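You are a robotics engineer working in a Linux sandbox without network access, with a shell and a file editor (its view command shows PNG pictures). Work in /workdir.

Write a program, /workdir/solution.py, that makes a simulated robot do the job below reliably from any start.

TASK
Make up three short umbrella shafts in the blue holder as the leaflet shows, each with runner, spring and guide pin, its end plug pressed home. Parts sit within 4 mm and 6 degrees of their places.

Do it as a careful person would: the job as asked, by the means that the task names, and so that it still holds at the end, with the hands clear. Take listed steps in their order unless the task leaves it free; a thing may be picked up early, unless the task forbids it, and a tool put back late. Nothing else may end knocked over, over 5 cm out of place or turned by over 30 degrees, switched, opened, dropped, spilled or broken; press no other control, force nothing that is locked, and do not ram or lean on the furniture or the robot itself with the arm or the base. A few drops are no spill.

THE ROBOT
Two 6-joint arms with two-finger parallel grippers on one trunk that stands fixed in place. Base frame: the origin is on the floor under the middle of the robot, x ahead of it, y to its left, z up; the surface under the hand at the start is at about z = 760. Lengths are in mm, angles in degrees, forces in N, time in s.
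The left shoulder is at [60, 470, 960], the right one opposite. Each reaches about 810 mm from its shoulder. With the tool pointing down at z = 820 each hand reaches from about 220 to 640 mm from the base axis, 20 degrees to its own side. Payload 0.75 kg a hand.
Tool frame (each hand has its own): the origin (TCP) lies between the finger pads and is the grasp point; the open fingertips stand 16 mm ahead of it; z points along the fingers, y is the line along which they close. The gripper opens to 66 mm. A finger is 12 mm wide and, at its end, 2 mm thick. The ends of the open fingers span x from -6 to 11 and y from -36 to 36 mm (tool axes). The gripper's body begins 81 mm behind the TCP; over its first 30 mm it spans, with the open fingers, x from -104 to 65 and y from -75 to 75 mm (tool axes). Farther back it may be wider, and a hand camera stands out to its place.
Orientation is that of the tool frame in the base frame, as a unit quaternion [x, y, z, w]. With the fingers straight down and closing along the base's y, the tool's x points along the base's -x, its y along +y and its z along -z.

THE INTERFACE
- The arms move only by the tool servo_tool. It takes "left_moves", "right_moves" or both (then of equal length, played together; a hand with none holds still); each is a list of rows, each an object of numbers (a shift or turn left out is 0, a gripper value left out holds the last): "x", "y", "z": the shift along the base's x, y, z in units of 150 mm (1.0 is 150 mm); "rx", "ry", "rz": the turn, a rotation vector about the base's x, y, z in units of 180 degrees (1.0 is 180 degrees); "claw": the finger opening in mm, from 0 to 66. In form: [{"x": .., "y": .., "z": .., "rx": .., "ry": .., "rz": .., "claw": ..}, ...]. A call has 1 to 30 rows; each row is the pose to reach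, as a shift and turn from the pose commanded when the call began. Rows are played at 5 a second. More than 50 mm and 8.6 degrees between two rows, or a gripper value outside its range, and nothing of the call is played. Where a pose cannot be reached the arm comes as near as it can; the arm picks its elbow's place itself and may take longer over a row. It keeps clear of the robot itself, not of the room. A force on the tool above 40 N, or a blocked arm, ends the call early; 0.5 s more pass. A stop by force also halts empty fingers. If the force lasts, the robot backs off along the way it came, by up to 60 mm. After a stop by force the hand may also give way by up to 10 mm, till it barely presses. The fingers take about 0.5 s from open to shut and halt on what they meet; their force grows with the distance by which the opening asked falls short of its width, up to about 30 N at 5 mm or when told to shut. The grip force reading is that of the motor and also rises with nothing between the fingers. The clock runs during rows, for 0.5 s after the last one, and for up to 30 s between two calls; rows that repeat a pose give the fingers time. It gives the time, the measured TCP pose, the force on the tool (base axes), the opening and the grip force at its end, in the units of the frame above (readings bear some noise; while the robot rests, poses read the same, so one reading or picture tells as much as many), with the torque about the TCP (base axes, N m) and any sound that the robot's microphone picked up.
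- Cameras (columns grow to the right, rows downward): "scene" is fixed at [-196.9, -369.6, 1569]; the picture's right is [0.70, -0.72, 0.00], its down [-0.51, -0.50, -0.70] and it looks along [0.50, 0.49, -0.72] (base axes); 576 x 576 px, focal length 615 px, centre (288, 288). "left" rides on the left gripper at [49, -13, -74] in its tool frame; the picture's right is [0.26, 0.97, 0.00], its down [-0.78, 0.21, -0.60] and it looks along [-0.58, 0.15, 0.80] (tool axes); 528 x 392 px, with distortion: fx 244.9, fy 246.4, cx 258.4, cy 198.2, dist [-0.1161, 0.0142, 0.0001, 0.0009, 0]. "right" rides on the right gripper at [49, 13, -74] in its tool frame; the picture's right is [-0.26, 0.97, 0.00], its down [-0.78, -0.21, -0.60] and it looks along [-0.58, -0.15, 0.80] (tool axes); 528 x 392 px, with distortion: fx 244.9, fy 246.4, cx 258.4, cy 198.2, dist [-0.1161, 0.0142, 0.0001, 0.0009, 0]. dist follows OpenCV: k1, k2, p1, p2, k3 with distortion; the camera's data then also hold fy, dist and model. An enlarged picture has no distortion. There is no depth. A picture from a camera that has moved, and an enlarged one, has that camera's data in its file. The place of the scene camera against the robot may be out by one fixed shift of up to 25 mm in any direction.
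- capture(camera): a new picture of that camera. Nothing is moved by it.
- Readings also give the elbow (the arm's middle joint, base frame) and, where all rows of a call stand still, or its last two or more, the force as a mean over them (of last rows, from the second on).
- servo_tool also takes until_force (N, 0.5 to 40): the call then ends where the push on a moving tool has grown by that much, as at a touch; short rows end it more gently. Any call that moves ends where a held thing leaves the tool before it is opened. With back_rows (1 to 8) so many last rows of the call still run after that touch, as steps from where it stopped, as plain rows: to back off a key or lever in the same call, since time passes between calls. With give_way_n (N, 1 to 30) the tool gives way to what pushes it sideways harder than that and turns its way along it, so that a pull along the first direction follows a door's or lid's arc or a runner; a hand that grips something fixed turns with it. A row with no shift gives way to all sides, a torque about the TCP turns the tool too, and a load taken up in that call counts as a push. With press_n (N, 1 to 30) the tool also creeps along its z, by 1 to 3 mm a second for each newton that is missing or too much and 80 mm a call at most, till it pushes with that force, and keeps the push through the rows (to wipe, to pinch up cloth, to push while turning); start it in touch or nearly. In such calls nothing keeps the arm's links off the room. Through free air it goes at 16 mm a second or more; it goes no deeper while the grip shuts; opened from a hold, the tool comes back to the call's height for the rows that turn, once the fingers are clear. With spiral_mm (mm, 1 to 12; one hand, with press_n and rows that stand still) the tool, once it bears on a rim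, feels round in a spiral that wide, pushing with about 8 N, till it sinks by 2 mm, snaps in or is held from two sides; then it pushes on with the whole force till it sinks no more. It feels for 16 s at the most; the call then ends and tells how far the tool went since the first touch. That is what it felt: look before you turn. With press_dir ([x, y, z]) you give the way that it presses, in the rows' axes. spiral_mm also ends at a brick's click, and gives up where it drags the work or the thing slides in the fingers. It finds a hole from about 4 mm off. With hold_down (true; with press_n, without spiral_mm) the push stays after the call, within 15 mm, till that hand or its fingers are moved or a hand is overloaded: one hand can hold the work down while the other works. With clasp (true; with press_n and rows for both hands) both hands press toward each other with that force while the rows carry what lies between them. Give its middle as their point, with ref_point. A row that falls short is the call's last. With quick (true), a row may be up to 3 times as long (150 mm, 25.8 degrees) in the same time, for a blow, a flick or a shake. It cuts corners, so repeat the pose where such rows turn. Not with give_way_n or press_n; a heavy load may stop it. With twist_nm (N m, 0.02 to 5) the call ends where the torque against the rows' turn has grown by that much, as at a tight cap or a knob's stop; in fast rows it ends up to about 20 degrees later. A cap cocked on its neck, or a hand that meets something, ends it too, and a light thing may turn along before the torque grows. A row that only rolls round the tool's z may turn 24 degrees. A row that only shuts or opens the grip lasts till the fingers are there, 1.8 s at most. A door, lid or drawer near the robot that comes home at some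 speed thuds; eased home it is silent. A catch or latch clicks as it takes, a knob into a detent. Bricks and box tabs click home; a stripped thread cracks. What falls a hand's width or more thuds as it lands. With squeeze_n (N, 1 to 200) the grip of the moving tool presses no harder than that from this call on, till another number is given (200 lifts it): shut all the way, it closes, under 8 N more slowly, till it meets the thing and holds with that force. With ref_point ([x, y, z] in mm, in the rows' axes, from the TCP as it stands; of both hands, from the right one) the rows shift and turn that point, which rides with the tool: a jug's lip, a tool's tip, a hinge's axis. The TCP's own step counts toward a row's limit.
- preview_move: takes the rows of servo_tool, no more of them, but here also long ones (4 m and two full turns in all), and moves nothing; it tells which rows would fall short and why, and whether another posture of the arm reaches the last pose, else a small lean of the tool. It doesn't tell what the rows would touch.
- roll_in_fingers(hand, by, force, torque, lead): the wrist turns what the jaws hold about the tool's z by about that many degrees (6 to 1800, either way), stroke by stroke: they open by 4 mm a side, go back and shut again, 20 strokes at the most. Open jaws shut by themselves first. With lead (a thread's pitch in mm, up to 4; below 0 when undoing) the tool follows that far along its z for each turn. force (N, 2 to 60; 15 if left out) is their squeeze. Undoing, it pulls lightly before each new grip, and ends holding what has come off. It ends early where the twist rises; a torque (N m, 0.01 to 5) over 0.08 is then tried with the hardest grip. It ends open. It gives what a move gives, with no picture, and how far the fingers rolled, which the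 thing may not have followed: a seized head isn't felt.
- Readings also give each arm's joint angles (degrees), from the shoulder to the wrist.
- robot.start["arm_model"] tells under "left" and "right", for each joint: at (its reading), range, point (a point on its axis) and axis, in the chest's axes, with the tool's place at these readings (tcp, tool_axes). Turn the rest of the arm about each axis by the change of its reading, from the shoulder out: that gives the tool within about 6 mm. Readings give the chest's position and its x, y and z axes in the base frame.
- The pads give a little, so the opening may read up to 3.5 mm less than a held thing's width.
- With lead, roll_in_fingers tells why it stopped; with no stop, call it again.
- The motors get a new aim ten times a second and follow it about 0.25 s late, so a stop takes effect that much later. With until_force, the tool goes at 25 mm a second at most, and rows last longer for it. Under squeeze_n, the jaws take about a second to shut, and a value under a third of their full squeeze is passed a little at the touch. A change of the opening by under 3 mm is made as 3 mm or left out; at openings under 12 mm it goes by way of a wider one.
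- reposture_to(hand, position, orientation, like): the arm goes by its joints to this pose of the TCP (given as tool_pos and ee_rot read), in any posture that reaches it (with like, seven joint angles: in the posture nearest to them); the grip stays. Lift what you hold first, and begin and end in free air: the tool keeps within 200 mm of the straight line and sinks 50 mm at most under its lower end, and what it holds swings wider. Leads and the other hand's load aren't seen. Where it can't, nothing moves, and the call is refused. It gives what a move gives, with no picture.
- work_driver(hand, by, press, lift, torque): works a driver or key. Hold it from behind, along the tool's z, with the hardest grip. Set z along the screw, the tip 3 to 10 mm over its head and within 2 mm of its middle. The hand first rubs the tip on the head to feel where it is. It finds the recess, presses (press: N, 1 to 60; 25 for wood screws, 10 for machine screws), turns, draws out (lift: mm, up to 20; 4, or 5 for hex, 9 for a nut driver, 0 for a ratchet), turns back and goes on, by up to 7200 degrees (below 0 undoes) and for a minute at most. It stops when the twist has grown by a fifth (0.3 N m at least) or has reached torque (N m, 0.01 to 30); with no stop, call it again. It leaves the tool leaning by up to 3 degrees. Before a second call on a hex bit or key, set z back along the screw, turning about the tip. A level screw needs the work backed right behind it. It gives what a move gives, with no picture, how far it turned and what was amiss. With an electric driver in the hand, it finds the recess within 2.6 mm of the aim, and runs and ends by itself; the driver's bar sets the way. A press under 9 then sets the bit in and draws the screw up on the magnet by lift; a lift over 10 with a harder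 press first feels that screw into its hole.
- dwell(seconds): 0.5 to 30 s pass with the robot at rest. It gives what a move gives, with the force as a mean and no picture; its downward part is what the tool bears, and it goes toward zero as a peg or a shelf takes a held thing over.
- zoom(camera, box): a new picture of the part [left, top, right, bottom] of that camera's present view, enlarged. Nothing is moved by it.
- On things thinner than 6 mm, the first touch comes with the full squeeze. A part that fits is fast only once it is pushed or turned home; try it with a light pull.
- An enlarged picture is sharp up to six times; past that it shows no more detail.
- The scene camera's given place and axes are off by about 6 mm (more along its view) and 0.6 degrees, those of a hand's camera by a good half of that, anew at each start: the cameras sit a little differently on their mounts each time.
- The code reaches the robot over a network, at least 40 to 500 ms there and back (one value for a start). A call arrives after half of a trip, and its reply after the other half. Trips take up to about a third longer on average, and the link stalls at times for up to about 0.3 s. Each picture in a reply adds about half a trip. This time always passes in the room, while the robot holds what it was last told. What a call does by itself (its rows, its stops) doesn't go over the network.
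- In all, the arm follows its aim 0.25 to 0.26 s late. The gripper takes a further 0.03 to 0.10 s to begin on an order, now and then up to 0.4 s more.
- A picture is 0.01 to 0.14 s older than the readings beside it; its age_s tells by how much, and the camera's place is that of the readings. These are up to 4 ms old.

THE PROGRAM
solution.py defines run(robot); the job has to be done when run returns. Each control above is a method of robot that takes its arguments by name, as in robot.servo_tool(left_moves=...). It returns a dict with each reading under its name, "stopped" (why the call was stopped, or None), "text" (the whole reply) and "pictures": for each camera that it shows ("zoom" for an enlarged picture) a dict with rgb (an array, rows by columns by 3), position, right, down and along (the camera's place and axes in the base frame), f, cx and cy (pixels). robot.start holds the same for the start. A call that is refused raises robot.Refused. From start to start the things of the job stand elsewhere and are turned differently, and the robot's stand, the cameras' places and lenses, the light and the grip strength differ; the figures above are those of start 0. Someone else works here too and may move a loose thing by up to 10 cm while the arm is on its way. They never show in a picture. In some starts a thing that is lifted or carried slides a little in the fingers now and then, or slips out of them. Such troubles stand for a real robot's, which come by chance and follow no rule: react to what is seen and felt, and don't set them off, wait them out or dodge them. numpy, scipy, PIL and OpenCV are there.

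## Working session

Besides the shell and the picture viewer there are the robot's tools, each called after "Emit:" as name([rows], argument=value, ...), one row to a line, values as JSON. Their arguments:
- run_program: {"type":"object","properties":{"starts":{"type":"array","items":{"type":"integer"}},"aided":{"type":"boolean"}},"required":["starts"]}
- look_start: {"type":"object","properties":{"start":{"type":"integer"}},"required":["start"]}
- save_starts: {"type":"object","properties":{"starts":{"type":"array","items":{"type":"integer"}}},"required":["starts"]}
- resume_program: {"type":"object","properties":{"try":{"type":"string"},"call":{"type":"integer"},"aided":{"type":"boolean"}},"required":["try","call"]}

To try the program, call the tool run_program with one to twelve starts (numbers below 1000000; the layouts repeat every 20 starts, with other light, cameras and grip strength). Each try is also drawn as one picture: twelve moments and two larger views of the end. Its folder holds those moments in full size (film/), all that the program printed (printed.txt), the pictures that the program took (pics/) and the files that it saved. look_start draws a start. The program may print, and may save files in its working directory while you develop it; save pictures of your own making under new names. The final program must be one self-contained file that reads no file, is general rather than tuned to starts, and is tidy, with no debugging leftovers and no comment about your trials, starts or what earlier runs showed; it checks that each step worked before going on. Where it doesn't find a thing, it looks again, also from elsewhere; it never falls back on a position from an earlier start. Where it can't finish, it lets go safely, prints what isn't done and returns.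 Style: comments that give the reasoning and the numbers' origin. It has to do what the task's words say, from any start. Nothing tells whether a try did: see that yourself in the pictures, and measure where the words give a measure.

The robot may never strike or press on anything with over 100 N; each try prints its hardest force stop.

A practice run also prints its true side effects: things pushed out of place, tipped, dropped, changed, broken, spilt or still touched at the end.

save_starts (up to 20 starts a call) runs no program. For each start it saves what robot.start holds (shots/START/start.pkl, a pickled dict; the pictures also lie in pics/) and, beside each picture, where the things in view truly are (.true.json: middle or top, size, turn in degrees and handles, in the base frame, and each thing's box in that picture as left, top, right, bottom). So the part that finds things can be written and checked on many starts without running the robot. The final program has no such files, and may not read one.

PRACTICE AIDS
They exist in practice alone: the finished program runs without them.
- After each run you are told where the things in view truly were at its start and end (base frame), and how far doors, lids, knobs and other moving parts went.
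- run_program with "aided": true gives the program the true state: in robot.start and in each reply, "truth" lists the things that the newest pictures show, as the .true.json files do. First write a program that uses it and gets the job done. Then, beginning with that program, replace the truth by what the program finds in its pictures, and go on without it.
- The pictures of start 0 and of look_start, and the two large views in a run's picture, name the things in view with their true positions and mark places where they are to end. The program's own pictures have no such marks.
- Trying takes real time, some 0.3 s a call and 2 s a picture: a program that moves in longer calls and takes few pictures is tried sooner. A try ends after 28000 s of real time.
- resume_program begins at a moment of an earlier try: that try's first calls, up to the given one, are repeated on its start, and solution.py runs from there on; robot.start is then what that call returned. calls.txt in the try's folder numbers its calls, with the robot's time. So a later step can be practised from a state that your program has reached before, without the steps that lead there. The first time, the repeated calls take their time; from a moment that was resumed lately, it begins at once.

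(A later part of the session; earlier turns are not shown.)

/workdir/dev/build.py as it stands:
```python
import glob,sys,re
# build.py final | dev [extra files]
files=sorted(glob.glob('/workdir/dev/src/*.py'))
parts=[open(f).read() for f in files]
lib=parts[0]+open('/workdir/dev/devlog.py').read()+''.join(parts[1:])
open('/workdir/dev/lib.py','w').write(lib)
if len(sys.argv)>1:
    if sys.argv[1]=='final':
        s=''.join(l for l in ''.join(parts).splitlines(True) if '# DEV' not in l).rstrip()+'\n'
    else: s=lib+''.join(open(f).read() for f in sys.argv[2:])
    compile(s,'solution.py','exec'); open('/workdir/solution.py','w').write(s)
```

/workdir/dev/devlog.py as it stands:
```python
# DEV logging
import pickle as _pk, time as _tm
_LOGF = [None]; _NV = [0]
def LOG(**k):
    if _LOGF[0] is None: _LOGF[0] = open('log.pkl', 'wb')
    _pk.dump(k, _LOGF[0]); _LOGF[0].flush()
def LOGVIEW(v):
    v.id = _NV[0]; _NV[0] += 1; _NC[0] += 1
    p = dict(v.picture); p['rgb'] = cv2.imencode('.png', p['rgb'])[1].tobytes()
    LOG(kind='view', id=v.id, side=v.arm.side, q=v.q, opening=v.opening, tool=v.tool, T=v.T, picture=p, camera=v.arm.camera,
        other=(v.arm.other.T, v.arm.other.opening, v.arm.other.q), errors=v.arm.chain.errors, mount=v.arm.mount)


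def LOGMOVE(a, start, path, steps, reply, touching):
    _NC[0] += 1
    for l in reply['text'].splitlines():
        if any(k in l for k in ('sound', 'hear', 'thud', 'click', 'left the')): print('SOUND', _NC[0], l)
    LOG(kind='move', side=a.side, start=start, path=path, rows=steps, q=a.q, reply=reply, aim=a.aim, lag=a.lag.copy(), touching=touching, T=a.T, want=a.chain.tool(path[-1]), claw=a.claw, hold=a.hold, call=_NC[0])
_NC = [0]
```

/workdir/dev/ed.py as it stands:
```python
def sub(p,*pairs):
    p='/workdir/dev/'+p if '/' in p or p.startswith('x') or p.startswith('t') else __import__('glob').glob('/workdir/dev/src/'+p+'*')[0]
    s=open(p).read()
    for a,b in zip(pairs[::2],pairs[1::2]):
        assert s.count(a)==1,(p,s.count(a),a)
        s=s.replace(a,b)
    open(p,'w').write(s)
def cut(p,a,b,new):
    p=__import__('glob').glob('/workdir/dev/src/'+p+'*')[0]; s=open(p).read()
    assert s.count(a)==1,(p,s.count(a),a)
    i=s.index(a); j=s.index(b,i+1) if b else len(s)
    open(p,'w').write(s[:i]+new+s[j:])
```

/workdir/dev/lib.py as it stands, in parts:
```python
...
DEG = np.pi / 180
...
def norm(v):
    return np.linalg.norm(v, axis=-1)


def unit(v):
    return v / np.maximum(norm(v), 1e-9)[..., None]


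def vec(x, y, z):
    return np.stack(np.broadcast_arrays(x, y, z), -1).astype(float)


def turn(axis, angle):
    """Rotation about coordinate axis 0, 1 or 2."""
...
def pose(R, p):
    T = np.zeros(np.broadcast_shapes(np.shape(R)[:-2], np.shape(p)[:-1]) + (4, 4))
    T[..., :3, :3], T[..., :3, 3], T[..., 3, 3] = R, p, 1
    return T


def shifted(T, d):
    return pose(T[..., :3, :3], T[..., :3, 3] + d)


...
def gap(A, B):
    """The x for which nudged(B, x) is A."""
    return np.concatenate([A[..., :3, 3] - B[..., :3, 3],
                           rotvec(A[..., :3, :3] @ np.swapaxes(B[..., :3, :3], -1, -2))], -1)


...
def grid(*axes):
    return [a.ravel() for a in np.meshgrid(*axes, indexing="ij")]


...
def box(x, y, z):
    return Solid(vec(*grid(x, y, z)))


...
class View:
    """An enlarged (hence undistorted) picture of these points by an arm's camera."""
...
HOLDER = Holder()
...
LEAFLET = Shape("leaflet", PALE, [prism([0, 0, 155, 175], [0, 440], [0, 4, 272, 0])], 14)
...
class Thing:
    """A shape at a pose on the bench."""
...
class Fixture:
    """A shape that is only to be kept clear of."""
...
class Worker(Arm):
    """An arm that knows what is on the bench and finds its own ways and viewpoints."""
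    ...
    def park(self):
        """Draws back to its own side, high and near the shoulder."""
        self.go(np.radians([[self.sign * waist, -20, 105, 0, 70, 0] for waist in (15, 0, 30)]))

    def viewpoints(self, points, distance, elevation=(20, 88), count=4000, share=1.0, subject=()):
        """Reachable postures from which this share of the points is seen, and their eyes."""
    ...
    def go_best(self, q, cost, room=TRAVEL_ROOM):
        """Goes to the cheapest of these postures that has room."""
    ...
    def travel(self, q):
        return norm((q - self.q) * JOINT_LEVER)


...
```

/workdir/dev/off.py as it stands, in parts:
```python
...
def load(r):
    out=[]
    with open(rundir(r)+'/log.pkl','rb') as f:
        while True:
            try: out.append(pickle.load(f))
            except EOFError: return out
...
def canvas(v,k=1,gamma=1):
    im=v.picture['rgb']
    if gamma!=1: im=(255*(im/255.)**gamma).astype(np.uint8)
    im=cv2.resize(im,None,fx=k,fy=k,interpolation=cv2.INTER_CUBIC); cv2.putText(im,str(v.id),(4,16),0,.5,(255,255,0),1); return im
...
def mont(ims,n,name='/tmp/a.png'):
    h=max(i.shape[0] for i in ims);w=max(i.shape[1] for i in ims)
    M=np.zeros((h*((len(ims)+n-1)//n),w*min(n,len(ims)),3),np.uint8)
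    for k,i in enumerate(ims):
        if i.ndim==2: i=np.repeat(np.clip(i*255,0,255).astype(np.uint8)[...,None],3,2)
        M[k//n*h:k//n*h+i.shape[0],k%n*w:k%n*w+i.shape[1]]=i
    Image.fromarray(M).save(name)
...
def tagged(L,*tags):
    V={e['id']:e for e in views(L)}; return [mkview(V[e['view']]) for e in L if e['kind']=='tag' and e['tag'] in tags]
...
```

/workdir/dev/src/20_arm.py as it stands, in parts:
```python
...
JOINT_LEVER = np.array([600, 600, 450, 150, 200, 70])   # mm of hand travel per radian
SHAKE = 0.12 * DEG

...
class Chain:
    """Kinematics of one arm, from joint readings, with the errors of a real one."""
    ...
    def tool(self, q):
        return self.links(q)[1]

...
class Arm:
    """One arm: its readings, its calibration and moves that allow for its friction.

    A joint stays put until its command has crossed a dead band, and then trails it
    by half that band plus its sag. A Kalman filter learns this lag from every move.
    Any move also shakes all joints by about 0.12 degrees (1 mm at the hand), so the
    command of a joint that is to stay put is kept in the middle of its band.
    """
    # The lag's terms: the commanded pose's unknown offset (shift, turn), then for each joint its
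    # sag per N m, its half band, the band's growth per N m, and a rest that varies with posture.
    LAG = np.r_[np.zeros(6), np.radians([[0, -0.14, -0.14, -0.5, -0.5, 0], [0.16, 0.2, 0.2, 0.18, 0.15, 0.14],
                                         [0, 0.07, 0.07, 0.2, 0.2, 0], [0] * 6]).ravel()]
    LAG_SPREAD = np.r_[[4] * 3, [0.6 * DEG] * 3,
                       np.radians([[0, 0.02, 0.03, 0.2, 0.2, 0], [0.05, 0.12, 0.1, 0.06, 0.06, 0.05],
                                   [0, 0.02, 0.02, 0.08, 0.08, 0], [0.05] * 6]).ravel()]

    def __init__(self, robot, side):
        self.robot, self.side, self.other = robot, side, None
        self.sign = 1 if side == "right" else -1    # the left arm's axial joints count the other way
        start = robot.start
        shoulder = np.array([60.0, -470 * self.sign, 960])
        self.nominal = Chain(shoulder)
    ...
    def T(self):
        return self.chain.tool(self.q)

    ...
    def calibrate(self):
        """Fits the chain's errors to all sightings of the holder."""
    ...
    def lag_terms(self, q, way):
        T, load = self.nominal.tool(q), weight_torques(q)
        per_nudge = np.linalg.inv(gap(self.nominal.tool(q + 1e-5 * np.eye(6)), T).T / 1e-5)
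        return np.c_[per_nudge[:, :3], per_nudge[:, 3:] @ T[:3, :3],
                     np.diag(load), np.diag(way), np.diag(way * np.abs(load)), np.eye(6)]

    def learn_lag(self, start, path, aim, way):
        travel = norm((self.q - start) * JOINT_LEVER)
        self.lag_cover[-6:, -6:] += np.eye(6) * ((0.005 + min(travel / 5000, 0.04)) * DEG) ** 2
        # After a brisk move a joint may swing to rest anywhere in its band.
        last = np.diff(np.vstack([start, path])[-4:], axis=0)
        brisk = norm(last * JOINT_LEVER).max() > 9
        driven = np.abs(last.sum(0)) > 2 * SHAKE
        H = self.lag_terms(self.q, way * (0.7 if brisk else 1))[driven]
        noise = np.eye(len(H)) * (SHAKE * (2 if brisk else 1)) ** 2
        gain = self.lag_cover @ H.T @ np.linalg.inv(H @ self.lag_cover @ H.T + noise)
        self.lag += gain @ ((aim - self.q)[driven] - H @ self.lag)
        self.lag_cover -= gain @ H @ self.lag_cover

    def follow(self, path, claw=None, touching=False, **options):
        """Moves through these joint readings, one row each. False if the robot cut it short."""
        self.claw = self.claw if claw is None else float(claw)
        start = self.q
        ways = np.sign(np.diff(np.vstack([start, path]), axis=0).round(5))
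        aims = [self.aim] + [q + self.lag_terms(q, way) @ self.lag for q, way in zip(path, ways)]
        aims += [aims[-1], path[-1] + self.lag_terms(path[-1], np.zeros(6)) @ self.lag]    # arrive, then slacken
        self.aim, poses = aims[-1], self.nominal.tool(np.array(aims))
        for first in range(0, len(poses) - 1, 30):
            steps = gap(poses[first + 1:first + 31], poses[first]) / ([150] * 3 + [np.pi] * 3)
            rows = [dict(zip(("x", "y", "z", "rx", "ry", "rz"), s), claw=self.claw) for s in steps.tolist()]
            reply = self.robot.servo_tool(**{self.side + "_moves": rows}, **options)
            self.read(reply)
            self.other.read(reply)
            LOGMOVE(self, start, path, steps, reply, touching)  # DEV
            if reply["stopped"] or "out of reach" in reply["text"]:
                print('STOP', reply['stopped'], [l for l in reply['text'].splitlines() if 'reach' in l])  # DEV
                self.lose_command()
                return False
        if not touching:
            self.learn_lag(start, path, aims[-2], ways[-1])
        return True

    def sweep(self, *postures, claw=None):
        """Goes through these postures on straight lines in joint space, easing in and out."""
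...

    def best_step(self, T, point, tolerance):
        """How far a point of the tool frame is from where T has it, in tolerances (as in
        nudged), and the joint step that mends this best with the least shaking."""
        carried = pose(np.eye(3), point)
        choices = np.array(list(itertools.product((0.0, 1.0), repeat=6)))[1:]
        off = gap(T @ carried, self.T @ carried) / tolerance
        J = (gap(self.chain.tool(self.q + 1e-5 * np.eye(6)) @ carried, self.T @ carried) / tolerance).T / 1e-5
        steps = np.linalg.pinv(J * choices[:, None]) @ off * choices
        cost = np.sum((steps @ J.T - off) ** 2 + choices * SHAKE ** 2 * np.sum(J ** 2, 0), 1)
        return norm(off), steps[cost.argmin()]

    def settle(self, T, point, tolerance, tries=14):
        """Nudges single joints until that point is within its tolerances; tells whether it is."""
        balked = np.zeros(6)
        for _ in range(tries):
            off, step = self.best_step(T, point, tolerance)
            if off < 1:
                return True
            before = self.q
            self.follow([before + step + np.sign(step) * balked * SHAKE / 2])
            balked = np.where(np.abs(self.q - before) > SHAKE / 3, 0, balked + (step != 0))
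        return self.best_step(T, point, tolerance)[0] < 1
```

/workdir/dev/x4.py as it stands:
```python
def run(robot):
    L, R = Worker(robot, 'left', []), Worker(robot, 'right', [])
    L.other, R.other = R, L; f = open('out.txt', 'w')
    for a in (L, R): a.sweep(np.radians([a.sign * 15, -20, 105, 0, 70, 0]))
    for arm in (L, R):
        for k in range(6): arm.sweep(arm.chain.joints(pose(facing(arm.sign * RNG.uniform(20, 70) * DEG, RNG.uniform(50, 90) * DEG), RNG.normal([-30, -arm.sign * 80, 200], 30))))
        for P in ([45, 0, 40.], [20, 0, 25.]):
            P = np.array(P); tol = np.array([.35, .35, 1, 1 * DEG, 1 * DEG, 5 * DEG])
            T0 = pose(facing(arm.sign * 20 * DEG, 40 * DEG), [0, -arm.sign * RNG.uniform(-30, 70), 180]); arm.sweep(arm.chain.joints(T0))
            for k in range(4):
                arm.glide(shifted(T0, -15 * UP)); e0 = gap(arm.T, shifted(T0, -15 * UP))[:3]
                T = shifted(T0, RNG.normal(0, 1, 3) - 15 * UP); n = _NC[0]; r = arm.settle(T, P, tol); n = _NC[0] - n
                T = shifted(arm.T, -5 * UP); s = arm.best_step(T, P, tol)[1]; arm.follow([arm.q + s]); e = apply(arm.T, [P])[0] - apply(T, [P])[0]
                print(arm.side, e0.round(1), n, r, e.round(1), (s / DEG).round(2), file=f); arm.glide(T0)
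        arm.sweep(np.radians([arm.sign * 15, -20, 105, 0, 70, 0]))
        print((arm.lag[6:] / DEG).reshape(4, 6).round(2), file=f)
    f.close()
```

```bash
cd /workdir/dev; cat > t6.py <<'EOF'
from off import *
M=[e for e in load(sys.argv[1]) if e['kind']=='move' and e['side']==sys.argv[2]]
for e in M[int(sys.argv[3]):int(sys.argv[4])]:
    ask=(e['path'][-1]-e['start'])/DEG; got=(e['q']-e['start'])/DEG; c=(e['aim']-e['q'])/DEG
    print(f"{len(e['path']):2d}",'|'.join((f'{ask[j]:6.2f}' if abs(ask[j])>1e-4 else '      ')+(f'{got[j]:6.2f}' if abs(got[j])>.03 else '     .')+f'{c[j]:6.2f}' for j in range(6)))
EOF
python3 t6.py 12_12 right 8 50
```

```text
 3  -0.00     . -0.00|  0.89  0.86 -1.27|  1.21  1.65 -0.90| -2.15 -1.97 -0.47| -1.19 -1.14 -0.22|  2.92  2.71  0.27
 1            . -0.01| -0.24 -0.57 -0.94|        0.09 -0.71| -1.35 -1.90  0.13|       -0.38  0.21|  2.28  2.85 -0.37
 1            . -0.01|  0.32  0.93 -1.89|       -0.18 -0.45|  0.45  1.19 -0.94|        0.05 -0.20| -2.02 -2.64  0.58
 1        -0.04  0.03| -0.55 -0.61 -1.31|       -0.05 -0.57| -0.43 -0.19 -0.70|       -0.11 -0.05| -0.25 -0.67  0.60
 1            .  0.02|           . -1.32|           . -0.64|       -0.23 -0.28|       -0.06 -0.11| -0.30  0.05 -0.08
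 1            . -0.00|           . -1.35|           . -0.62|  0.33     . -0.17|           . -0.17| -0.47     . -0.26
 1            . -0.00|           . -1.33|       -0.19 -0.43|  0.39  0.30 -0.34|        0.20 -0.36| -0.53 -0.27 -0.11
 1            . -0.01|           . -1.34|       -0.07 -0.55|  0.39  0.13 -0.15|        0.07 -0.24| -0.53 -0.21 -0.21
 1            .  0.00|  0.18  0.34 -1.51|       -0.06 -0.56|  0.21  0.29 -0.46|           . -0.18|           .  0.08
 1            . -0.00| -0.14 -0.22 -1.27|           . -0.62|       -0.33 -0.05|        0.07 -0.23| -0.17  0.18 -0.26
 1            .  0.00|           . -1.34|           . -0.64|  0.41  0.50 -0.47|           . -0.18| -0.24 -0.10 -0.06
 1            . -0.00|           . -1.35|           . -0.62|           . -0.39|           . -0.17| -0.09     . -0.01
 1            . -0.02|           . -1.35|           . -0.63|        0.03 -0.42|           . -0.17| -0.15 -0.06 -0.01
 1            .  0.00|           . -1.33|           . -0.62| -0.21     . -0.58|           . -0.15|  0.18 -0.04  0.29
 1            .  0.01|           . -1.35|           . -0.62| -0.21 -0.17 -0.43|           . -0.15|  0.22  0.23  0.07
 1         0.04 -0.04|  0.52  0.68 -1.51|           . -0.59| -0.31 -0.30 -0.40|        0.06 -0.22|  1.11  0.91  0.29
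 4   0.03  0.11 -0.08| -1.64 -1.56 -1.45| -1.04 -1.39 -0.27|  2.67  2.47 -0.17|  1.34  1.20 -0.04| -2.80 -2.72  0.02
 4  -0.08 -0.22  0.14|  1.09  1.09 -1.39|  1.37  1.61 -0.75| -1.94 -2.00 -0.31| -1.14 -1.42  0.15|  2.71  2.60  0.22
 1            .  0.02|           . -1.39|       -0.06 -0.50|        0.09 -0.46| -0.66 -0.25 -0.48|           .  0.13
 1            . -0.01|           . -1.39|           . -0.54|  0.23     . -0.10| -0.47 -0.52 -0.09| -0.71 -0.45 -0.15
 1            . -0.02|           . -1.41|           . -0.55|  0.36  0.23 -0.23|           . -0.16| -0.73 -0.53 -0.10
 1            . -0.03|  0.52  0.64 -1.51|           . -0.54| -0.33 -0.27 -0.41|           . -0.10|  1.16  1.01  0.24
 5   0.12  0.21 -0.09| -1.83 -1.87 -1.36| -1.16 -1.39 -0.34|  2.18  2.11 -0.28|  2.33  2.54 -0.36| -2.70 -2.68  0.07
 4  -0.08     . -0.08|  1.22  1.46 -1.64|  1.25  0.82 -0.08| -2.07 -2.34 -0.09| -1.49 -1.33 -0.34|  2.78  3.06 -0.19
 1            . -0.01| -0.20 -0.13 -1.49|           . -0.44|  1.10  1.33 -0.55|        0.06 -0.26| -2.54 -2.67  0.19
 1            . -0.01|           . -1.42|           . -0.44| -0.29     . -0.64|           . -0.18|  0.59 -0.10  0.76
 1            . -0.01|           . -1.42|           . -0.44| -0.35     . -0.72|           . -0.20|  0.67     .  0.79
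 1            . -0.01|           . -1.42|       -0.15 -0.29| -0.41  0.15 -0.95|           . -0.21|  0.73 -0.14  1.04
 1            . -0.03|       -0.03 -1.39|        0.03 -0.47|        0.52 -0.95|           . -0.18| -0.30 -0.98  0.91
 1            . -0.03|        0.06 -1.48|       -0.05 -0.39| -0.67 -0.69 -0.40|       -0.09 -0.11|  0.88  0.92  0.24
 1            . -0.03|           . -1.41|           . -0.44|       -0.16 -0.27|  0.44  0.41 -0.16|  1.44  1.61  0.11
 1        -0.05  0.03|  0.52  0.56 -1.47|           . -0.45| -0.30 -0.42 -0.31|       -0.32  0.14|  1.13  1.17  0.23
 4  -0.03 -0.07  0.02| -1.84 -2.04 -1.22| -0.44 -0.42 -0.48|  1.68  1.49 -0.23|  1.06  1.10 -0.24| -2.88 -2.48 -0.14
 4   0.04  0.04 -0.02|  1.37  1.46 -1.48|  0.99  0.83 -0.28| -1.96 -2.10 -0.27| -1.32 -1.47 -0.04|  2.39  2.51  0.13
 1            . -0.02|           . -1.41|        0.05 -0.47|  0.37  0.12 -0.15|  0.50     .  0.33|        0.49 -0.25
 1            . -0.03|           . -1.40|           . -0.42|  0.16  0.09 -0.32|  0.49  0.46 -0.09| -0.54 -0.60  0.30
 1            . -0.03|           . -1.42|           . -0.40|        0.19 -0.57|           . -0.14|  0.20  0.09  0.34
 1            . -0.02|           . -1.38|           . -0.45| -0.18 -0.29 -0.27|           . -0.13|        0.30 -0.06
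 1            . -0.02|           . -1.41|           . -0.41|       -0.22 -0.16|       -0.30  0.19|  0.10  0.68 -0.35
 1            . -0.04|           . -1.40|           . -0.40|  0.39  0.62 -0.61|        0.11 -0.22| -2.31 -2.18  0.10
 1            . -0.02|           . -1.41|           . -0.42| -0.24 -0.52 -0.11|           . -0.11|  0.14  0.38 -0.02
 1            . -0.02|           . -1.41|           . -0.42|  0.29     . -0.11|           . -0.11| -0.21     .  0.02
```

```bash
cd /workdir/dev; cat > t7.py <<'EOF'
from off import *
for r in ('12_12','12_3'):
  for side in ('left','right'):
    M=[e for e in load(r) if e['kind']=='move' and e['side']==side]
    a=Arm.__new__(Arm); a.nominal=Chain(np.array([60.,470 if side=='left' else -470,960]))
    print(r,side,M[-1]['lag'][:3],M[-1]['lag'][3:6]/DEG); lag=Arm.LAG; F=M[-1]['lag']
    for e in M:
        P=np.vstack([e['start'],e['path']]); way=np.sign((P[-1]-P[-2]).round(5)); aim=P[-1]+a.lag_terms(P[-1],way)@lag; lag=e['lag']
        if len(P)>2 and norm(np.diff(P[-4:],axis=0)*JOINT_LEVER).max()>12:
            c=a.lag_terms(e['q'],0*way)@F; b=a.lag_terms(e['q'],np.ones(6))@F-c
            print(f'{len(P):2d}',(P[-1]-P[-3])/DEG,(aim-e['q']-c)*way/DEG,b[:3]/DEG)
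EOF
python3 t7.py
```

```text
12_12 left [1.32 0.93 1.53] [-0.03 -0.15 -0.09]
19 [ 1.4  -1.26  1.39  0.   -0.92  1.84] [ 0.31  0.75  0.81 -0.18 -0.    0.33] [0.18 0.57 0.48]
19 [-0.93  1.14 -0.37 -0.14 -0.9   0.27] [ 0.19  1.42  1.48 -0.36 -0.54 -0.66] [0.18 0.85 0.46]
 6 [-0.05  4.79 -7.64 -0.38  7.8   4.32] [ 0.08  0.48 -0.28  0.54 -0.35  0.25] [0.18 0.94 0.46]
 9 [-1.09 -3.34  6.46 -1.54 -6.74 -0.09] [ 0.22  0.69  0.65  0.4  -0.28 -0.11] [0.18 0.76 0.44]
13 [ 0.3   1.1  -3.26  1.14  4.44 -2.73] [ 0.19  1.21  0.9  -0.08  0.33  0.07] [0.18 0.9  0.46]
 9 [-1.18 -2.21  4.4   3.83 -5.28 -4.44] [0.43 0.8  0.88 0.4  0.27 0.42] [0.18 0.8  0.47]
12 [ 0.41  1.71 -2.9  -2.2   3.24  3.03] [0.25 1.06 0.6  0.3  0.26 0.17] [0.18 0.94 0.46]
18 [-0.23 -0.29  1.13  2.   -1.78 -2.32] [ 0.1   0.56  0.37 -0.03  0.01 -0.11] [0.18 0.88 0.46]
 3 [-2.31  5.24 -8.94 -3.83  3.67  3.7 ] [0.25 1.11 0.84 0.91 0.35 0.91] [0.18 0.92 0.46]
25 [ 0.79 -0.84  0.34 -0.95  0.55  1.34] [0.29 0.73 0.44 0.56 0.5  0.51] [0.18 0.57 0.48]
12_12 right [ 0.84 -0.32  1.58] [ 0.   -0.25 -0.03]
 9 [-2.71 -3.91  3.56  0.   -3.45 -4.88] [0.32 0.56 0.54 0.   0.34 0.26] [0.19 0.56 0.37]
18 [ 1.21  1.36 -0.71 -0.04 -0.09  0.3 ] [ 0.1   1.12  0.86 -0.18 -0.33 -0.35] [0.19 0.85 0.35]
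 9 [ 0.83 -0.85  2.22 -3.76 -4.57  5.2 ] [ 0.28  0.95  0.59  0.6  -0.15  0.53] [0.19 0.82 0.36]
10 [-1.7   1.15 -2.97  3.13  5.1  -3.81] [ 0.26  0.98  0.61  0.56 -0.29  0.32] [0.19 0.88 0.35]
12 [ 0.78  0.21  0.52  0.6  -2.29 -2.38] [ 0.43  0.65  0.27 -0.13  0.06 -0.21] [0.19 0.91 0.36]
 3 [ -1.31   1.48 -12.28  -0.26  11.42  -0.86] [ 0.13  1.35  1.26 -0.07  0.48  0.12] [0.19 0.93 0.37]
 7 [-0.97 -5.11  7.14 -0.07 -2.6   0.91] [0.14 0.84 0.84 0.16 0.21 0.18] [0.19 0.78 0.36]
17 [ 0.6   0.93 -0.73 -2.26 -0.39  3.5 ] [0.2  0.92 0.61 0.13 0.14 0.07] [0.19 0.95 0.36]
 3 [-0.67 -2.05  3.61 -0.77 -1.63  0.77] [ 0.33  1.06  0.23 -0.1   0.11 -0.32] [0.19 0.93 0.36]
25 [-0.8  -0.87  0.38  0.94  0.53 -1.33] [0.24 0.46 0.42 0.24 0.29 0.34] [0.19 0.56 0.37]
12_3 left [ 0.81 -0.09  2.48] [ 0.15 -0.29  0.09]
20 [ 1.27 -1.23  1.27  0.   -0.75  1.67] [ 0.15  0.33  0.44 -0.05 -0.06  0.2 ] [0.17 0.52 0.5 ]
19 [-0.93  1.15 -0.38 -0.15 -0.9   0.26] [ 0.13  1.15  0.89  0.37 -0.19  0.24] [0.17 0.8  0.49]
 6 [-0.02  4.71 -7.45 -0.71  7.71  4.68] [ 0.24  0.54 -0.2  -0.26 -0.19  0.11] [0.17 0.9  0.49]
 9 [-1.11 -3.37  6.53 -1.47 -6.75 -0.09] [ 0.22  0.58  0.37  0.2  -0.15  0.13] [0.17 0.71 0.46]
14 [ 0.25  0.94 -2.78  1.07  3.78 -2.43] [ 0.19  0.81  0.32  0.   -0.03  0.26] [0.17 0.86 0.48]
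 9 [-1.19 -2.25  4.49  3.86 -5.32 -4.49] [ 0.16  0.81  0.59 -0.11  0.11 -0.24] [0.17 0.75 0.49]
12 [ 0.43  1.7  -2.91 -2.23  3.25  3.04] [0.15 0.92 0.68 0.27 0.26 0.33] [0.17 0.89 0.48]
18 [-0.23 -0.28  1.12  2.   -1.78 -2.32] [ 0.2   0.81  0.47 -0.04  0.21 -0.03] [0.17 0.84 0.48]
 3 [-2.21  5.35 -8.96 -3.79  3.54  3.63] [0.06 0.99 0.75 0.34 0.25 0.16] [0.17 0.88 0.48]
25 [ 0.79 -0.84  0.34 -0.95  0.55  1.34] [0.34 0.34 0.25 0.52 0.63 0.61] [0.17 0.52 0.5 ]
12_3 right [ 0.7  -0.47  2.32] [-0.03 -0.26  0.13]
 9 [-2.22 -2.2  -0.04 -0.01 -1.55 -4.39] [0.04 0.55 0.12 0.12 0.22 0.05] [0.16 0.55 0.48]
18 [ 1.22  1.36 -0.71 -0.04 -0.09  0.3 ] [ 0.11  1.05  0.79  0.05 -0.05 -0.07] [0.16 0.85 0.45]
 9 [ 0.84 -0.85  2.21 -3.78 -4.6   5.24] [0.18 0.76 0.56 0.75 0.06 0.55] [0.16 0.82 0.46]
10 [-1.72  1.16 -2.97  3.1   5.05 -3.8 ] [0.07 0.8  0.27 0.29 0.09 0.11] [0.16 0.88 0.45]
12 [ 0.79  0.19  0.56  0.59 -2.28 -2.38] [0.18 0.77 0.6  0.   0.2  0.01] [0.16 0.91 0.46]
 3 [ -1.56   1.54 -11.8   -0.13  11.21  -1.21] [0.14 1.05 0.91 0.14 0.31 0.19] [0.16 0.93 0.47]
 7 [-0.98 -5.17  7.22 -0.09 -2.66  0.85] [0.09 0.75 0.61 0.09 0.03 0.09] [0.16 0.77 0.46]
17 [ 0.6   0.94 -0.74 -2.26 -0.38  3.49] [0.22 1.08 0.7  0.46 0.06 0.2 ] [0.16 0.95 0.46]
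 3 [-0.68 -1.65  3.42 -0.99 -1.4   0.86] [0.16 0.89 0.34 0.68 0.08 0.53] [0.16 0.93 0.46]
25 [-0.8  -0.87  0.38  0.94  0.53 -1.33] [0.14 0.46 0.62 0.13 0.31 0.03] [0.16 0.55 0.48]
```

```bash
cd /workdir/dev; python3 - <<'EOF'
from ed import *
sub('20','''        # After a brisk move a joint may swing to rest anywhere in its band.
''','','''        brisk = norm(last * JOINT_LEVER).max() > 9
        driven = np.abs(last.sum(0)) > 2 * SHAKE
        H = self.lag_terms(self.q, way * (0.7 if brisk else 1))[driven]
        noise = np.eye(len(H)) * (SHAKE * (2 if brisk else 1)) ** 2
''','''        brisk = norm(last * JOINT_LEVER).max() > 9    # the arm then comes to rest less predictably
        driven = np.abs(last.sum(0)) > 2 * SHAKE
        H = self.lag_terms(self.q, way)[driven]
        noise = np.diag(SHAKE[driven] * (2 if brisk else 1.2)) ** 2
''','SHAKE = 0.12 * DEG','SHAKE = np.radians([0.12, 0.12, 0.18, 0.2, 0.15, 0.22])    # scatter of a repeated move',
'''Any move also shakes all joints by about 0.12 degrees (1 mm at the hand), so the
    command of a joint that is to stay put is kept in the middle of its band.''','''Any move also shakes all joints by about 1 mm at the hand, so the command of a
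    joint that is to stay put is kept in the middle of its band.''',
'''aims += [aims[-1], path[-1] + self.lag_terms(path[-1], np.zeros(6)) @ self.lag]    # arrive, then slacken''',
'''aims += [aims[-1]] * 2 + [path[-1] + self.lag_terms(path[-1], np.zeros(6)) @ self.lag]    # arrive, slacken''',
'[0.05, 0.12, 0.1, 0.06, 0.06, 0.05]','[0.04, 0.12, 0.1, 0.03, 0.04, 0.03]','[0.16, 0.2, 0.2, 0.18, 0.15, 0.14]','[0.17, 0.28, 0.2, 0.2, 0.15, 0.2]')
cut('20','    def best_step','    def settle','''    def best_step(self, T, point, tolerance):
        """How far a point of the tool frame is from where T has it, in tolerances (as in
        nudged), and the joint step that mends this best with the least shaking."""
        carried = pose(np.eye(3), point)
        choices = np.array(list(itertools.product((0.0, 1.0), repeat=6)))[1:]
        off = gap(T @ carried, self.T @ carried) / tolerance
        J = (gap(self.chain.tool(self.q + 1e-5 * np.eye(6)) @ carried, self.T @ carried) / tolerance).T / 1e-5
        used, dear = J * choices[:, None], (0.6 / DEG) ** 2    # a degree of any joint weighs 0.6 tolerances
        steps = np.linalg.solve(used.mT @ used + dear * np.eye(6), (off @ used)[..., None])[..., 0]
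        cost = np.sum((steps @ J.T - off) ** 2 + dear * steps ** 2 + choices * (0.1 + SHAKE ** 2 * np.sum(J ** 2, 0)), 1)
        return norm(off), steps[cost.argmin()]

''')
sub('x4.py','[.35, .35, 1, 1 * DEG, 1 * DEG, 5 * DEG]','[.45, .45, 1.8, 1.5 * DEG, 1.5 * DEG, 8 * DEG]','range(4)','range(6)')
EOF
python3 -c "import numpy;print(numpy.__version__)"; python3 build.py dev x4.py
```

```text
2.3.5
```

Emit:
run_program(starts=[12], aided=true)

```text
start 12: the program ran to its end; ended at 423 s after 255 calls; force stops 0; side effects: none; picture: runs/013_start12/film.png
truly, at the start (base frame, mm): short shaft middle [266.0, 170.0, 780.0], turned -2.0 degrees; wide runner middle [341.0, 45.0, 776.0], turned 73.0 degrees; short spring middle [286.0, -259.0, 780.0], turned 0.0 degrees; white guide pin middle [407.0, -258.0, 790.0], turned -89.0 degrees; short shaft middle [303.0, 169.0, 780.0], turned -2.0 degrees; wide runner middle [235.0, 30.0, 776.0], turned 30.0 degrees; short spring middle [323.0, -259.0, 780.0], turned 0.0 degrees; white guide pin middle [408.0, -303.0, 790.0], turned -89.0 degrees; short shaft middle [340.0, 168.0, 780.0], turned -2.0 degrees; wide runner middle [351.0, -113.0, 776.0], turned -78.0 degrees; short spring middle [360.0, -259.0, 780.0], turned 0.0 degrees; white guide pin middle [409.0, -348.0, 790.0], turned -89.0 degrees; grey end plug middle [414.0, 59.0, 769.0], turned 93.0 degrees; grey end plug middle [318.0, -61.0, 769.0], turned -137.0 degrees; grey end plug middle [300.0, -168.0, 769.0], turned -94.0 degrees; wooden guide block middle [409.0, -303.0, 772.0], turned -89.0 degrees
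truly, at the end (base frame, mm): short shaft middle [266.0, 170.0, 780.0], turned -2.0 degrees; wide runner middle [341.0, 45.0, 776.0], turned 73.0 degrees; short spring middle [286.0, -259.0, 780.0], turned 0.0 degrees; white guide pin middle [407.0, -258.0, 790.0], turned -89.0 degrees; short shaft middle [303.0, 169.0, 780.0], turned -2.0 degrees; wide runner middle [235.0, 30.0, 776.0], turned 30.0 degrees; short spring middle [323.0, -259.0, 780.0], turned 0.0 degrees; white guide pin middle [408.0, -303.0, 790.0], turned -89.0 degrees; short shaft middle [340.0, 168.0, 780.0], turned -2.0 degrees; wide runner middle [351.0, -113.0, 776.0], turned -78.0 degrees; short spring middle [360.0, -259.0, 780.0], turned 0.0 degrees; white guide pin middle [409.0, -348.0, 790.0], turned -89.0 degrees; grey end plug middle [414.0, 59.0, 769.0], turned 93.0 degrees; grey end plug middle [318.0, -61.0, 769.0], turned -137.0 degrees; grey end plug middle [300.0, -168.0, 769.0], turned -94.0 degrees; leaflet middle [482.0, 286.0, 893.0], turned -91.0 degrees
```

```bash
cd /workdir; cat runs/013*/out.txt
```

```text
left [ 0.2  0.6 -0.5] 14 True [-0.5  0.6 -1.1] [ 0.    0.52  0.    0.33  0.   -0.92]
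left [ 0.6  0.2 -0.5] 9 True [ 0.1  0.1 -0.1] [ 0.    0.52  0.    0.34  0.   -0.93]
left [ 0.9 -1.2  0.3] 3 True [0.2 0.6 1.3] [ 0.    0.52  0.    0.32  0.   -0.91]
left [ 0.5 -0.3  0.6] 14 False [0.7 0.5 2.1] [ 0.    0.52  0.    0.31  0.   -0.92]
left [-0.7 -0.5 -1.4] 8 True [0.3 0.5 1.2] [ 0.    0.52  0.    0.34  0.   -0.92]
left [-0.4  2.4  0.4] 1 True [0.1 0.6 0.7] [ 0.    0.52  0.    0.33  0.   -0.9 ]
left [ 0.   0.9 -0.7] 2 True [-0.   0.5  1.2] [ 0.    0.51  0.    0.27  0.   -0.8 ]
left [0.3 1.4 0.1] 11 True [-0.8  1.1 -1.2] [ 0.    0.51  0.    0.28  0.   -0.79]
left [ 1.5 -0.2  0. ] 2 True [0.1 0.9 1.8] [ 0.    0.51  0.    0.26  0.   -0.82]
left [ 0.7  0.8 -0.6] 3 True [ 0.3  0.9 -1.1] [ 0.    0.51  0.    0.27  0.   -0.82]
left [-0.3 -0.1 -0.2] 12 True [-0.1  0.2  0.2] [ 0.    0.51  0.    0.27  0.   -0.79]
left [1.1 0.6 0.3] 10 True [-0.7  0.1  0. ] [ 0.    0.43  0.    0.    0.   -0.5 ]
[[ 0.   -0.14 -0.14 -0.49 -0.5   0.  ]
 [ 0.17  0.3   0.17  0.22  0.14  0.25]
 [ 0.    0.08  0.07  0.23  0.18  0.  ]
 [ 0.02 -0.01  0.05  0.02  0.   -0.04]]
right [-0.9 -0.8 -3.8] 14 False [1.4 1.  0.9] [ 0.    0.54  0.   -0.38  0.    0.94]
right [ 0.2 -0.2  1.4] 4 True [ 0.4 -0.7 -0.8] [ 0.    0.54  0.   -0.38  0.    0.93]
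right [ 2.3 -1.1  1.3] 8 True [ 1.4 -0.5  2.8] [ 0.    0.53  0.   -0.38  0.    0.95]
right [0.6 0.2 2.2] 14 False [-0.1 -0.5 -0.3] [ 0.    0.54  0.   -0.37  0.    0.94]
right [-0.  -0.   0.9] 4 True [0.1 0.6 0.2] [ 0.    0.54  0.   -0.38  0.    0.93]
right [0.7 0.4 1.4] 3 True [0.1 0.4 0.9] [ 0.    0.54  0.   -0.36  0.    0.93]
right [-0.6 -0.6 -2.1] 5 True [-0.7 -0.6  0. ] [0.   0.41 0.   0.   0.   0.53]
right [ 0.1  0.9 -1.9] 3 True [-0.7  0.6  2.6] [0.   0.4  0.   0.   0.   0.52]
right [-0.1 -1.1  0.9] 1 True [-1.2 -0.5  0.1] [0.   0.41 0.   0.   0.   0.52]
right [-0.8  0.8 -0.4] 2 True [-0.4 -0.2  3.5] [0.   0.41 0.   0.   0.   0.54]
right [-1.4 -1.8 -1.7] 2 True [-0.5 -0.1  1.1] [0.   0.4  0.   0.   0.   0.52]
right [-1.2 -0.3 -1.7] 14 False [-0.8  0.  -0.7] [0.   0.41 0.   0.   0.   0.52]
[[ 0.   -0.13 -0.15 -0.43 -0.48  0.  ]
 [ 0.19  0.25  0.18  0.2   0.15  0.24]
 [ 0.    0.07  0.07  0.2   0.2   0.  ]
 [ 0.07  0.01 -0.06  0.05  0.13  0.06]]
```

```bash
cd /workdir/dev; cat > t7.py <<'EOF'
from off import *
def sh(r,n,i,j):
    L=[e for e in load(r) if e['kind']=='raw'][i:j]; print(n)
    for k in range(3): print(' f',''.join(f"{e['reply']['right_force'][k]:6.1f}" for e in L))
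    for k in range(3): print(' m',''.join(f"{e['reply'].get('right_mean force',[0]*3)[k]:6.1f}" for e in L))
    for k in range(3): print(' t',''.join(f"{100*e['reply']['right_torque'][k]:6.0f}" for e in L))
sh(10,'zero',1,17); sh(10,'tiny',21,37); sh(10,'tiny rot',41,57); sh(11,'z .6',61,77)
EOF
python3 t7.py
```

```text
zero
 f   -0.4  -0.2  -0.6   0.2  -0.2   0.4  -1.2  -0.5  -0.6   0.6  -0.8  -0.2   0.3  -0.5  -0.5  -0.7
 f   -0.4   0.8  -0.4   0.2  -0.8   0.2   0.1  -0.1   0.0   0.6  -0.9  -0.5   0.3   0.6   0.2  -0.4
 f    2.9   2.3   1.2   2.5   2.0   2.2   2.1   2.3   2.1   2.1   2.9   2.5   2.1   2.3   1.8   2.6
 m    0.1  -0.2  -0.3  -0.2   0.0  -0.3  -0.2  -0.1  -0.3  -0.1  -0.3  -0.2  -0.2  -0.2  -0.2  -0.2
 m    0.1   0.1   0.1  -0.1   0.2   0.4   0.2   0.1  -0.0   0.3   0.1   0.2   0.1   0.2   0.2   0.5
 m    2.3   2.2   2.0   2.2   2.3   2.6   2.3   2.4   2.4   2.2   2.1   2.1   2.2   2.1   1.9   2.2
 t     -3    -5    -6    -4    -7    -7    -4    -7    -6    -6   -11    -9    -4    -7    -7    -5
 t     10     8     5     5     7     7     9     6    10     7     9     8     9     8     7     6
 t     -1    -2    -3     0     1    -3    -3    -1    -2    -6    -2    -1     0     1    -3    -3
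tiny
 f   -0.3  -0.7  -0.2  -0.2   0.6   0.0  -0.5  -0.5  -0.2   0.3  -0.4   0.0  -0.2  -0.7  -0.4  -0.5
 f    0.1   0.3   0.5   0.4  -0.1   0.2   0.4   1.1   0.0   0.5   0.1   0.1   0.4   0.1   0.6  -0.3
 f    2.1   1.8   2.1   3.4   2.4   2.5   2.4   2.6   1.9   2.1   2.4   1.8   2.4   2.5   2.5   2.4
 m   -0.6   0.0  -0.2  -0.2  -0.4  -0.2   0.1   0.0  -0.3   0.1  -0.3  -0.4  -0.3  -0.2   0.0  -0.2
 m   -0.1   0.3   0.3   0.2   0.0   0.1   0.2   0.2   0.1   0.1   0.1   0.1   0.0   0.0  -0.1   0.4
 m    2.0   2.3   2.1   2.4   2.2   2.0   2.1   2.0   2.2   2.3   2.2   2.2   1.7   2.2   2.1   2.2
 t     -6    -6    -7    -5    -6    -8    -8    -8    -2    -7    -5    -5    -3    -6    -9    -3
 t     11     7    11    10     9     8     9     8     9     8     8    10     8     9    10     9
 t     -1     2    -6    -4     3     0     3     2    -3     0    -4     1     1    -3     0     3
tiny rot
 f    0.3  -2.0  -0.6   0.5   0.9   0.7  -1.3  -2.4  -2.4  -2.6  -1.8  -1.8  -2.7  -1.0  -0.6  -1.1
 f   -0.4  -0.7  -1.0   0.7   0.5  -0.2  -1.6  -0.7  -0.9  -1.4  -0.6  -0.6  -0.3  -1.5  -0.1  -0.8
 f    2.8   2.7   2.2   2.6   2.7   2.7   0.9   1.1   0.9   1.6   1.5   0.5   0.9   1.3   1.0   1.9
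 m    0.0   0.0   0.0   0.0   0.0   0.0   0.0   0.0   0.0   0.0   0.0   0.0   0.0   0.0   0.0   0.0
 m    0.0   0.0   0.0   0.0   0.0   0.0   0.0   0.0   0.0   0.0   0.0   0.0   0.0   0.0   0.0   0.0
 m    0.0   0.0   0.0   0.0   0.0   0.0   0.0   0.0   0.0   0.0   0.0   0.0   0.0   0.0   0.0   0.0
 t    -11    -9    -8   -10    -7    -9    -2    -2     1    -5    -4    -6     0     0    -4    -7
 t     15    12    12    14    14    17     2     1     2     1     2     0     0     1     0     8
 t     -1     2     3     4     0     4     3     0     0     0     1     2     2    -1    -1     0
z .6
 f    0.0  -1.9  -0.4  -1.4   1.2   0.5   1.6   0.2   0.8   1.7   1.3  -2.7  -2.8  -2.3   0.5   0.8
 f    0.3  -1.2  -0.5  -0.1   0.3   0.8   1.6   0.7   1.2   0.0   0.6  -0.7  -0.7  -1.7   0.2  -0.1
 f    1.8  -1.0   0.9   0.4   1.8   0.8   1.3   0.2   1.6   2.2   1.6  -1.5  -0.4  -1.0   0.1   0.4
 m    0.0   0.0   0.0   0.0   0.0   0.0   0.0   0.0   0.0   0.0   0.0   0.0   0.0   0.0   0.0   0.0
 m    0.0   0.0   0.0   0.0   0.0   0.0   0.0   0.0   0.0   0.0   0.0   0.0   0.0   0.0   0.0   0.0
 m    0.0   0.0   0.0   0.0   0.0   0.0   0.0   0.0   0.0   0.0   0.0   0.0   0.0   0.0   0.0   0.0
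 t     -2    11     1     5     0     3     0     6    -2    -6    -3    12    13    12     9     7
 t     19    -1    11    10    18    14    15     1    17    19    16    -5    -6    -4     0     2
 t     -5     2    -2     4     0    -2     0     0    -1    -4     1    -1     0    -2    -4     4
```

```bash
cd /workdir/dev; cat > t7.py <<'EOF'
from off import *
V=tagged(load('7_3'),'survey')
mont([canvas(v) for v in [V[i] for i in (0,1,3,4,6,7,9,10,12)]],3)
EOF
python3 t7.py
```

```text
(no output)
```

View /tmp/a.png

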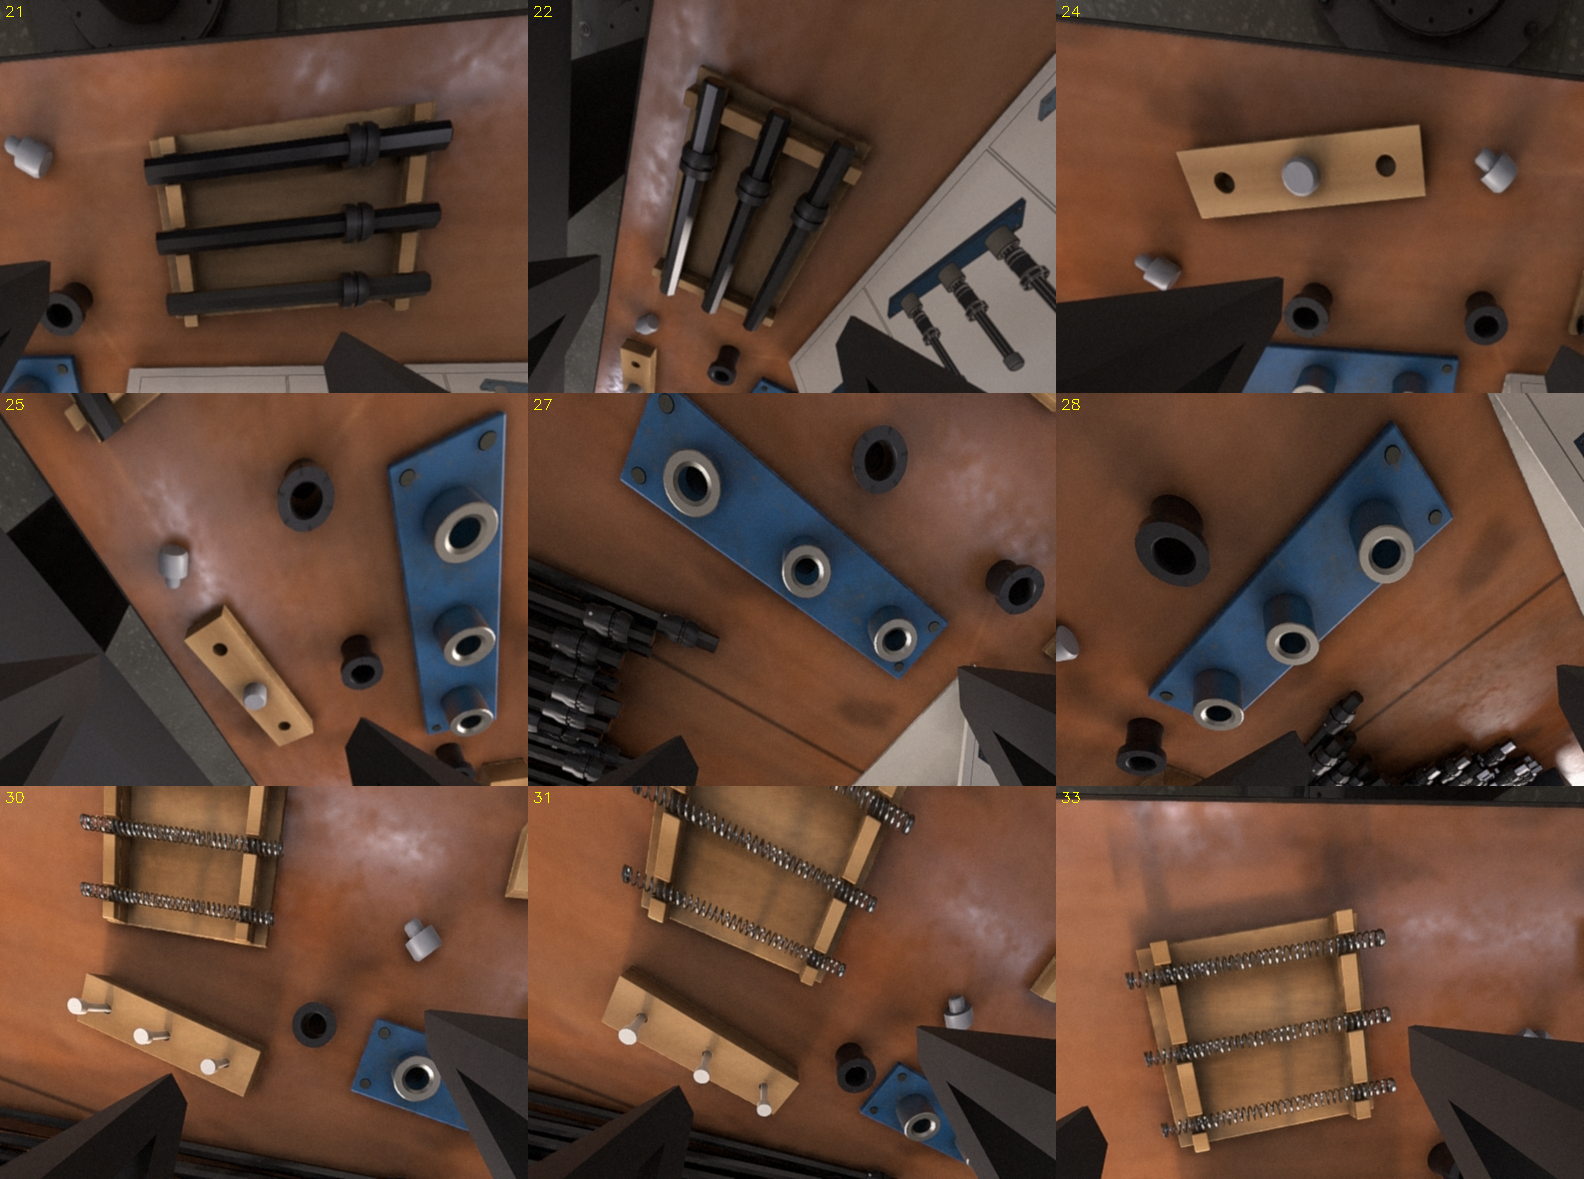

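```bash
cd /workdir/dev; cat > x2.py <<'EOF'


def run(robot):
    LOG(kind='start', start={k: v for k, v in robot.start.items() if k != 'pictures'})
    things = [Thing(HOLDER, np.eye(4)), Thing(LEAFLET, pose(np.eye(3), [-45, 115, 0])),
              Thing(Fixture([box([55, 400], [-600, 0], [0, 50]), box([-180, 40], [-400, 330], [0, 35]), box([-20, 50], [-290, -140], [0, 56])], 15), np.eye(4))]
    trunk = Thing(Fixture([box([-100, 110], [-200, 200], [0, 300])], 25), pose(np.eye(3), [-430, 0, 0])); things.append(trunk)
    L, R = Worker(robot, 'left', things), Worker(robot, 'right', things)
    L.other, R.other = R, L
    for a in (L, R): a.sweep(np.radians([a.sign * 15, -20, 105, 0, 70, 0]))
    calibrate(R); R.park(); trunk.T = shifted(trunk.T, R.chain.errors[:3])
    L.shoulder = L.shoulder + R.chain.errors[:3]; L.chain = Chain(L.shoulder)
    calibrate(L)
    a, b = L.chain.base[:3, 3], R.chain.base[:3, 3]
    Rz = turn(2, np.arctan2(-(a - b)[0], (a - b)[1])); W = pose(Rz, ((a + b) / 2) * [1, 1, 0] - Rz @ [60, 0, 760])
    LOG(kind='frame', W=W)
    for arm, tiles in ((L, [(-105, 230), (-110, 20)]), (R, [(30, 20), (-10, -190), (-105, -220)])):
        for x, y in tiles:
            pts = vec(*grid(x + np.linspace(-85, 85, 3), y + np.linspace(-120, 120, 4), [20])); dirs = []
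            for k in range(3):
                q, eye = arm.viewpoints(pts, (250, 380), (46, 88), count=8000, share=.9, subject=things)
                d = unit(eye - pts.mean(0)); cost = arm.travel(q) / 1000 + norm(eye - pts.mean(0)) / 300
                if dirs: cost = cost - 3 * np.minimum(norm(d[:, None] - np.array(dirs)).min(1), .55)
                cost += np.arccos(d[:, 2]) * (1 if dirs else 3)
                arm.go_best(q, cost, 25); v = View(arm, pts); dirs.append(unit(v.T[:3, 3] - pts.mean(0))); LOG(kind='tag', view=v.id, tag='survey')
        arm.park()
EOF
python3 build.py dev x2.py
```

```text
(no output)
```

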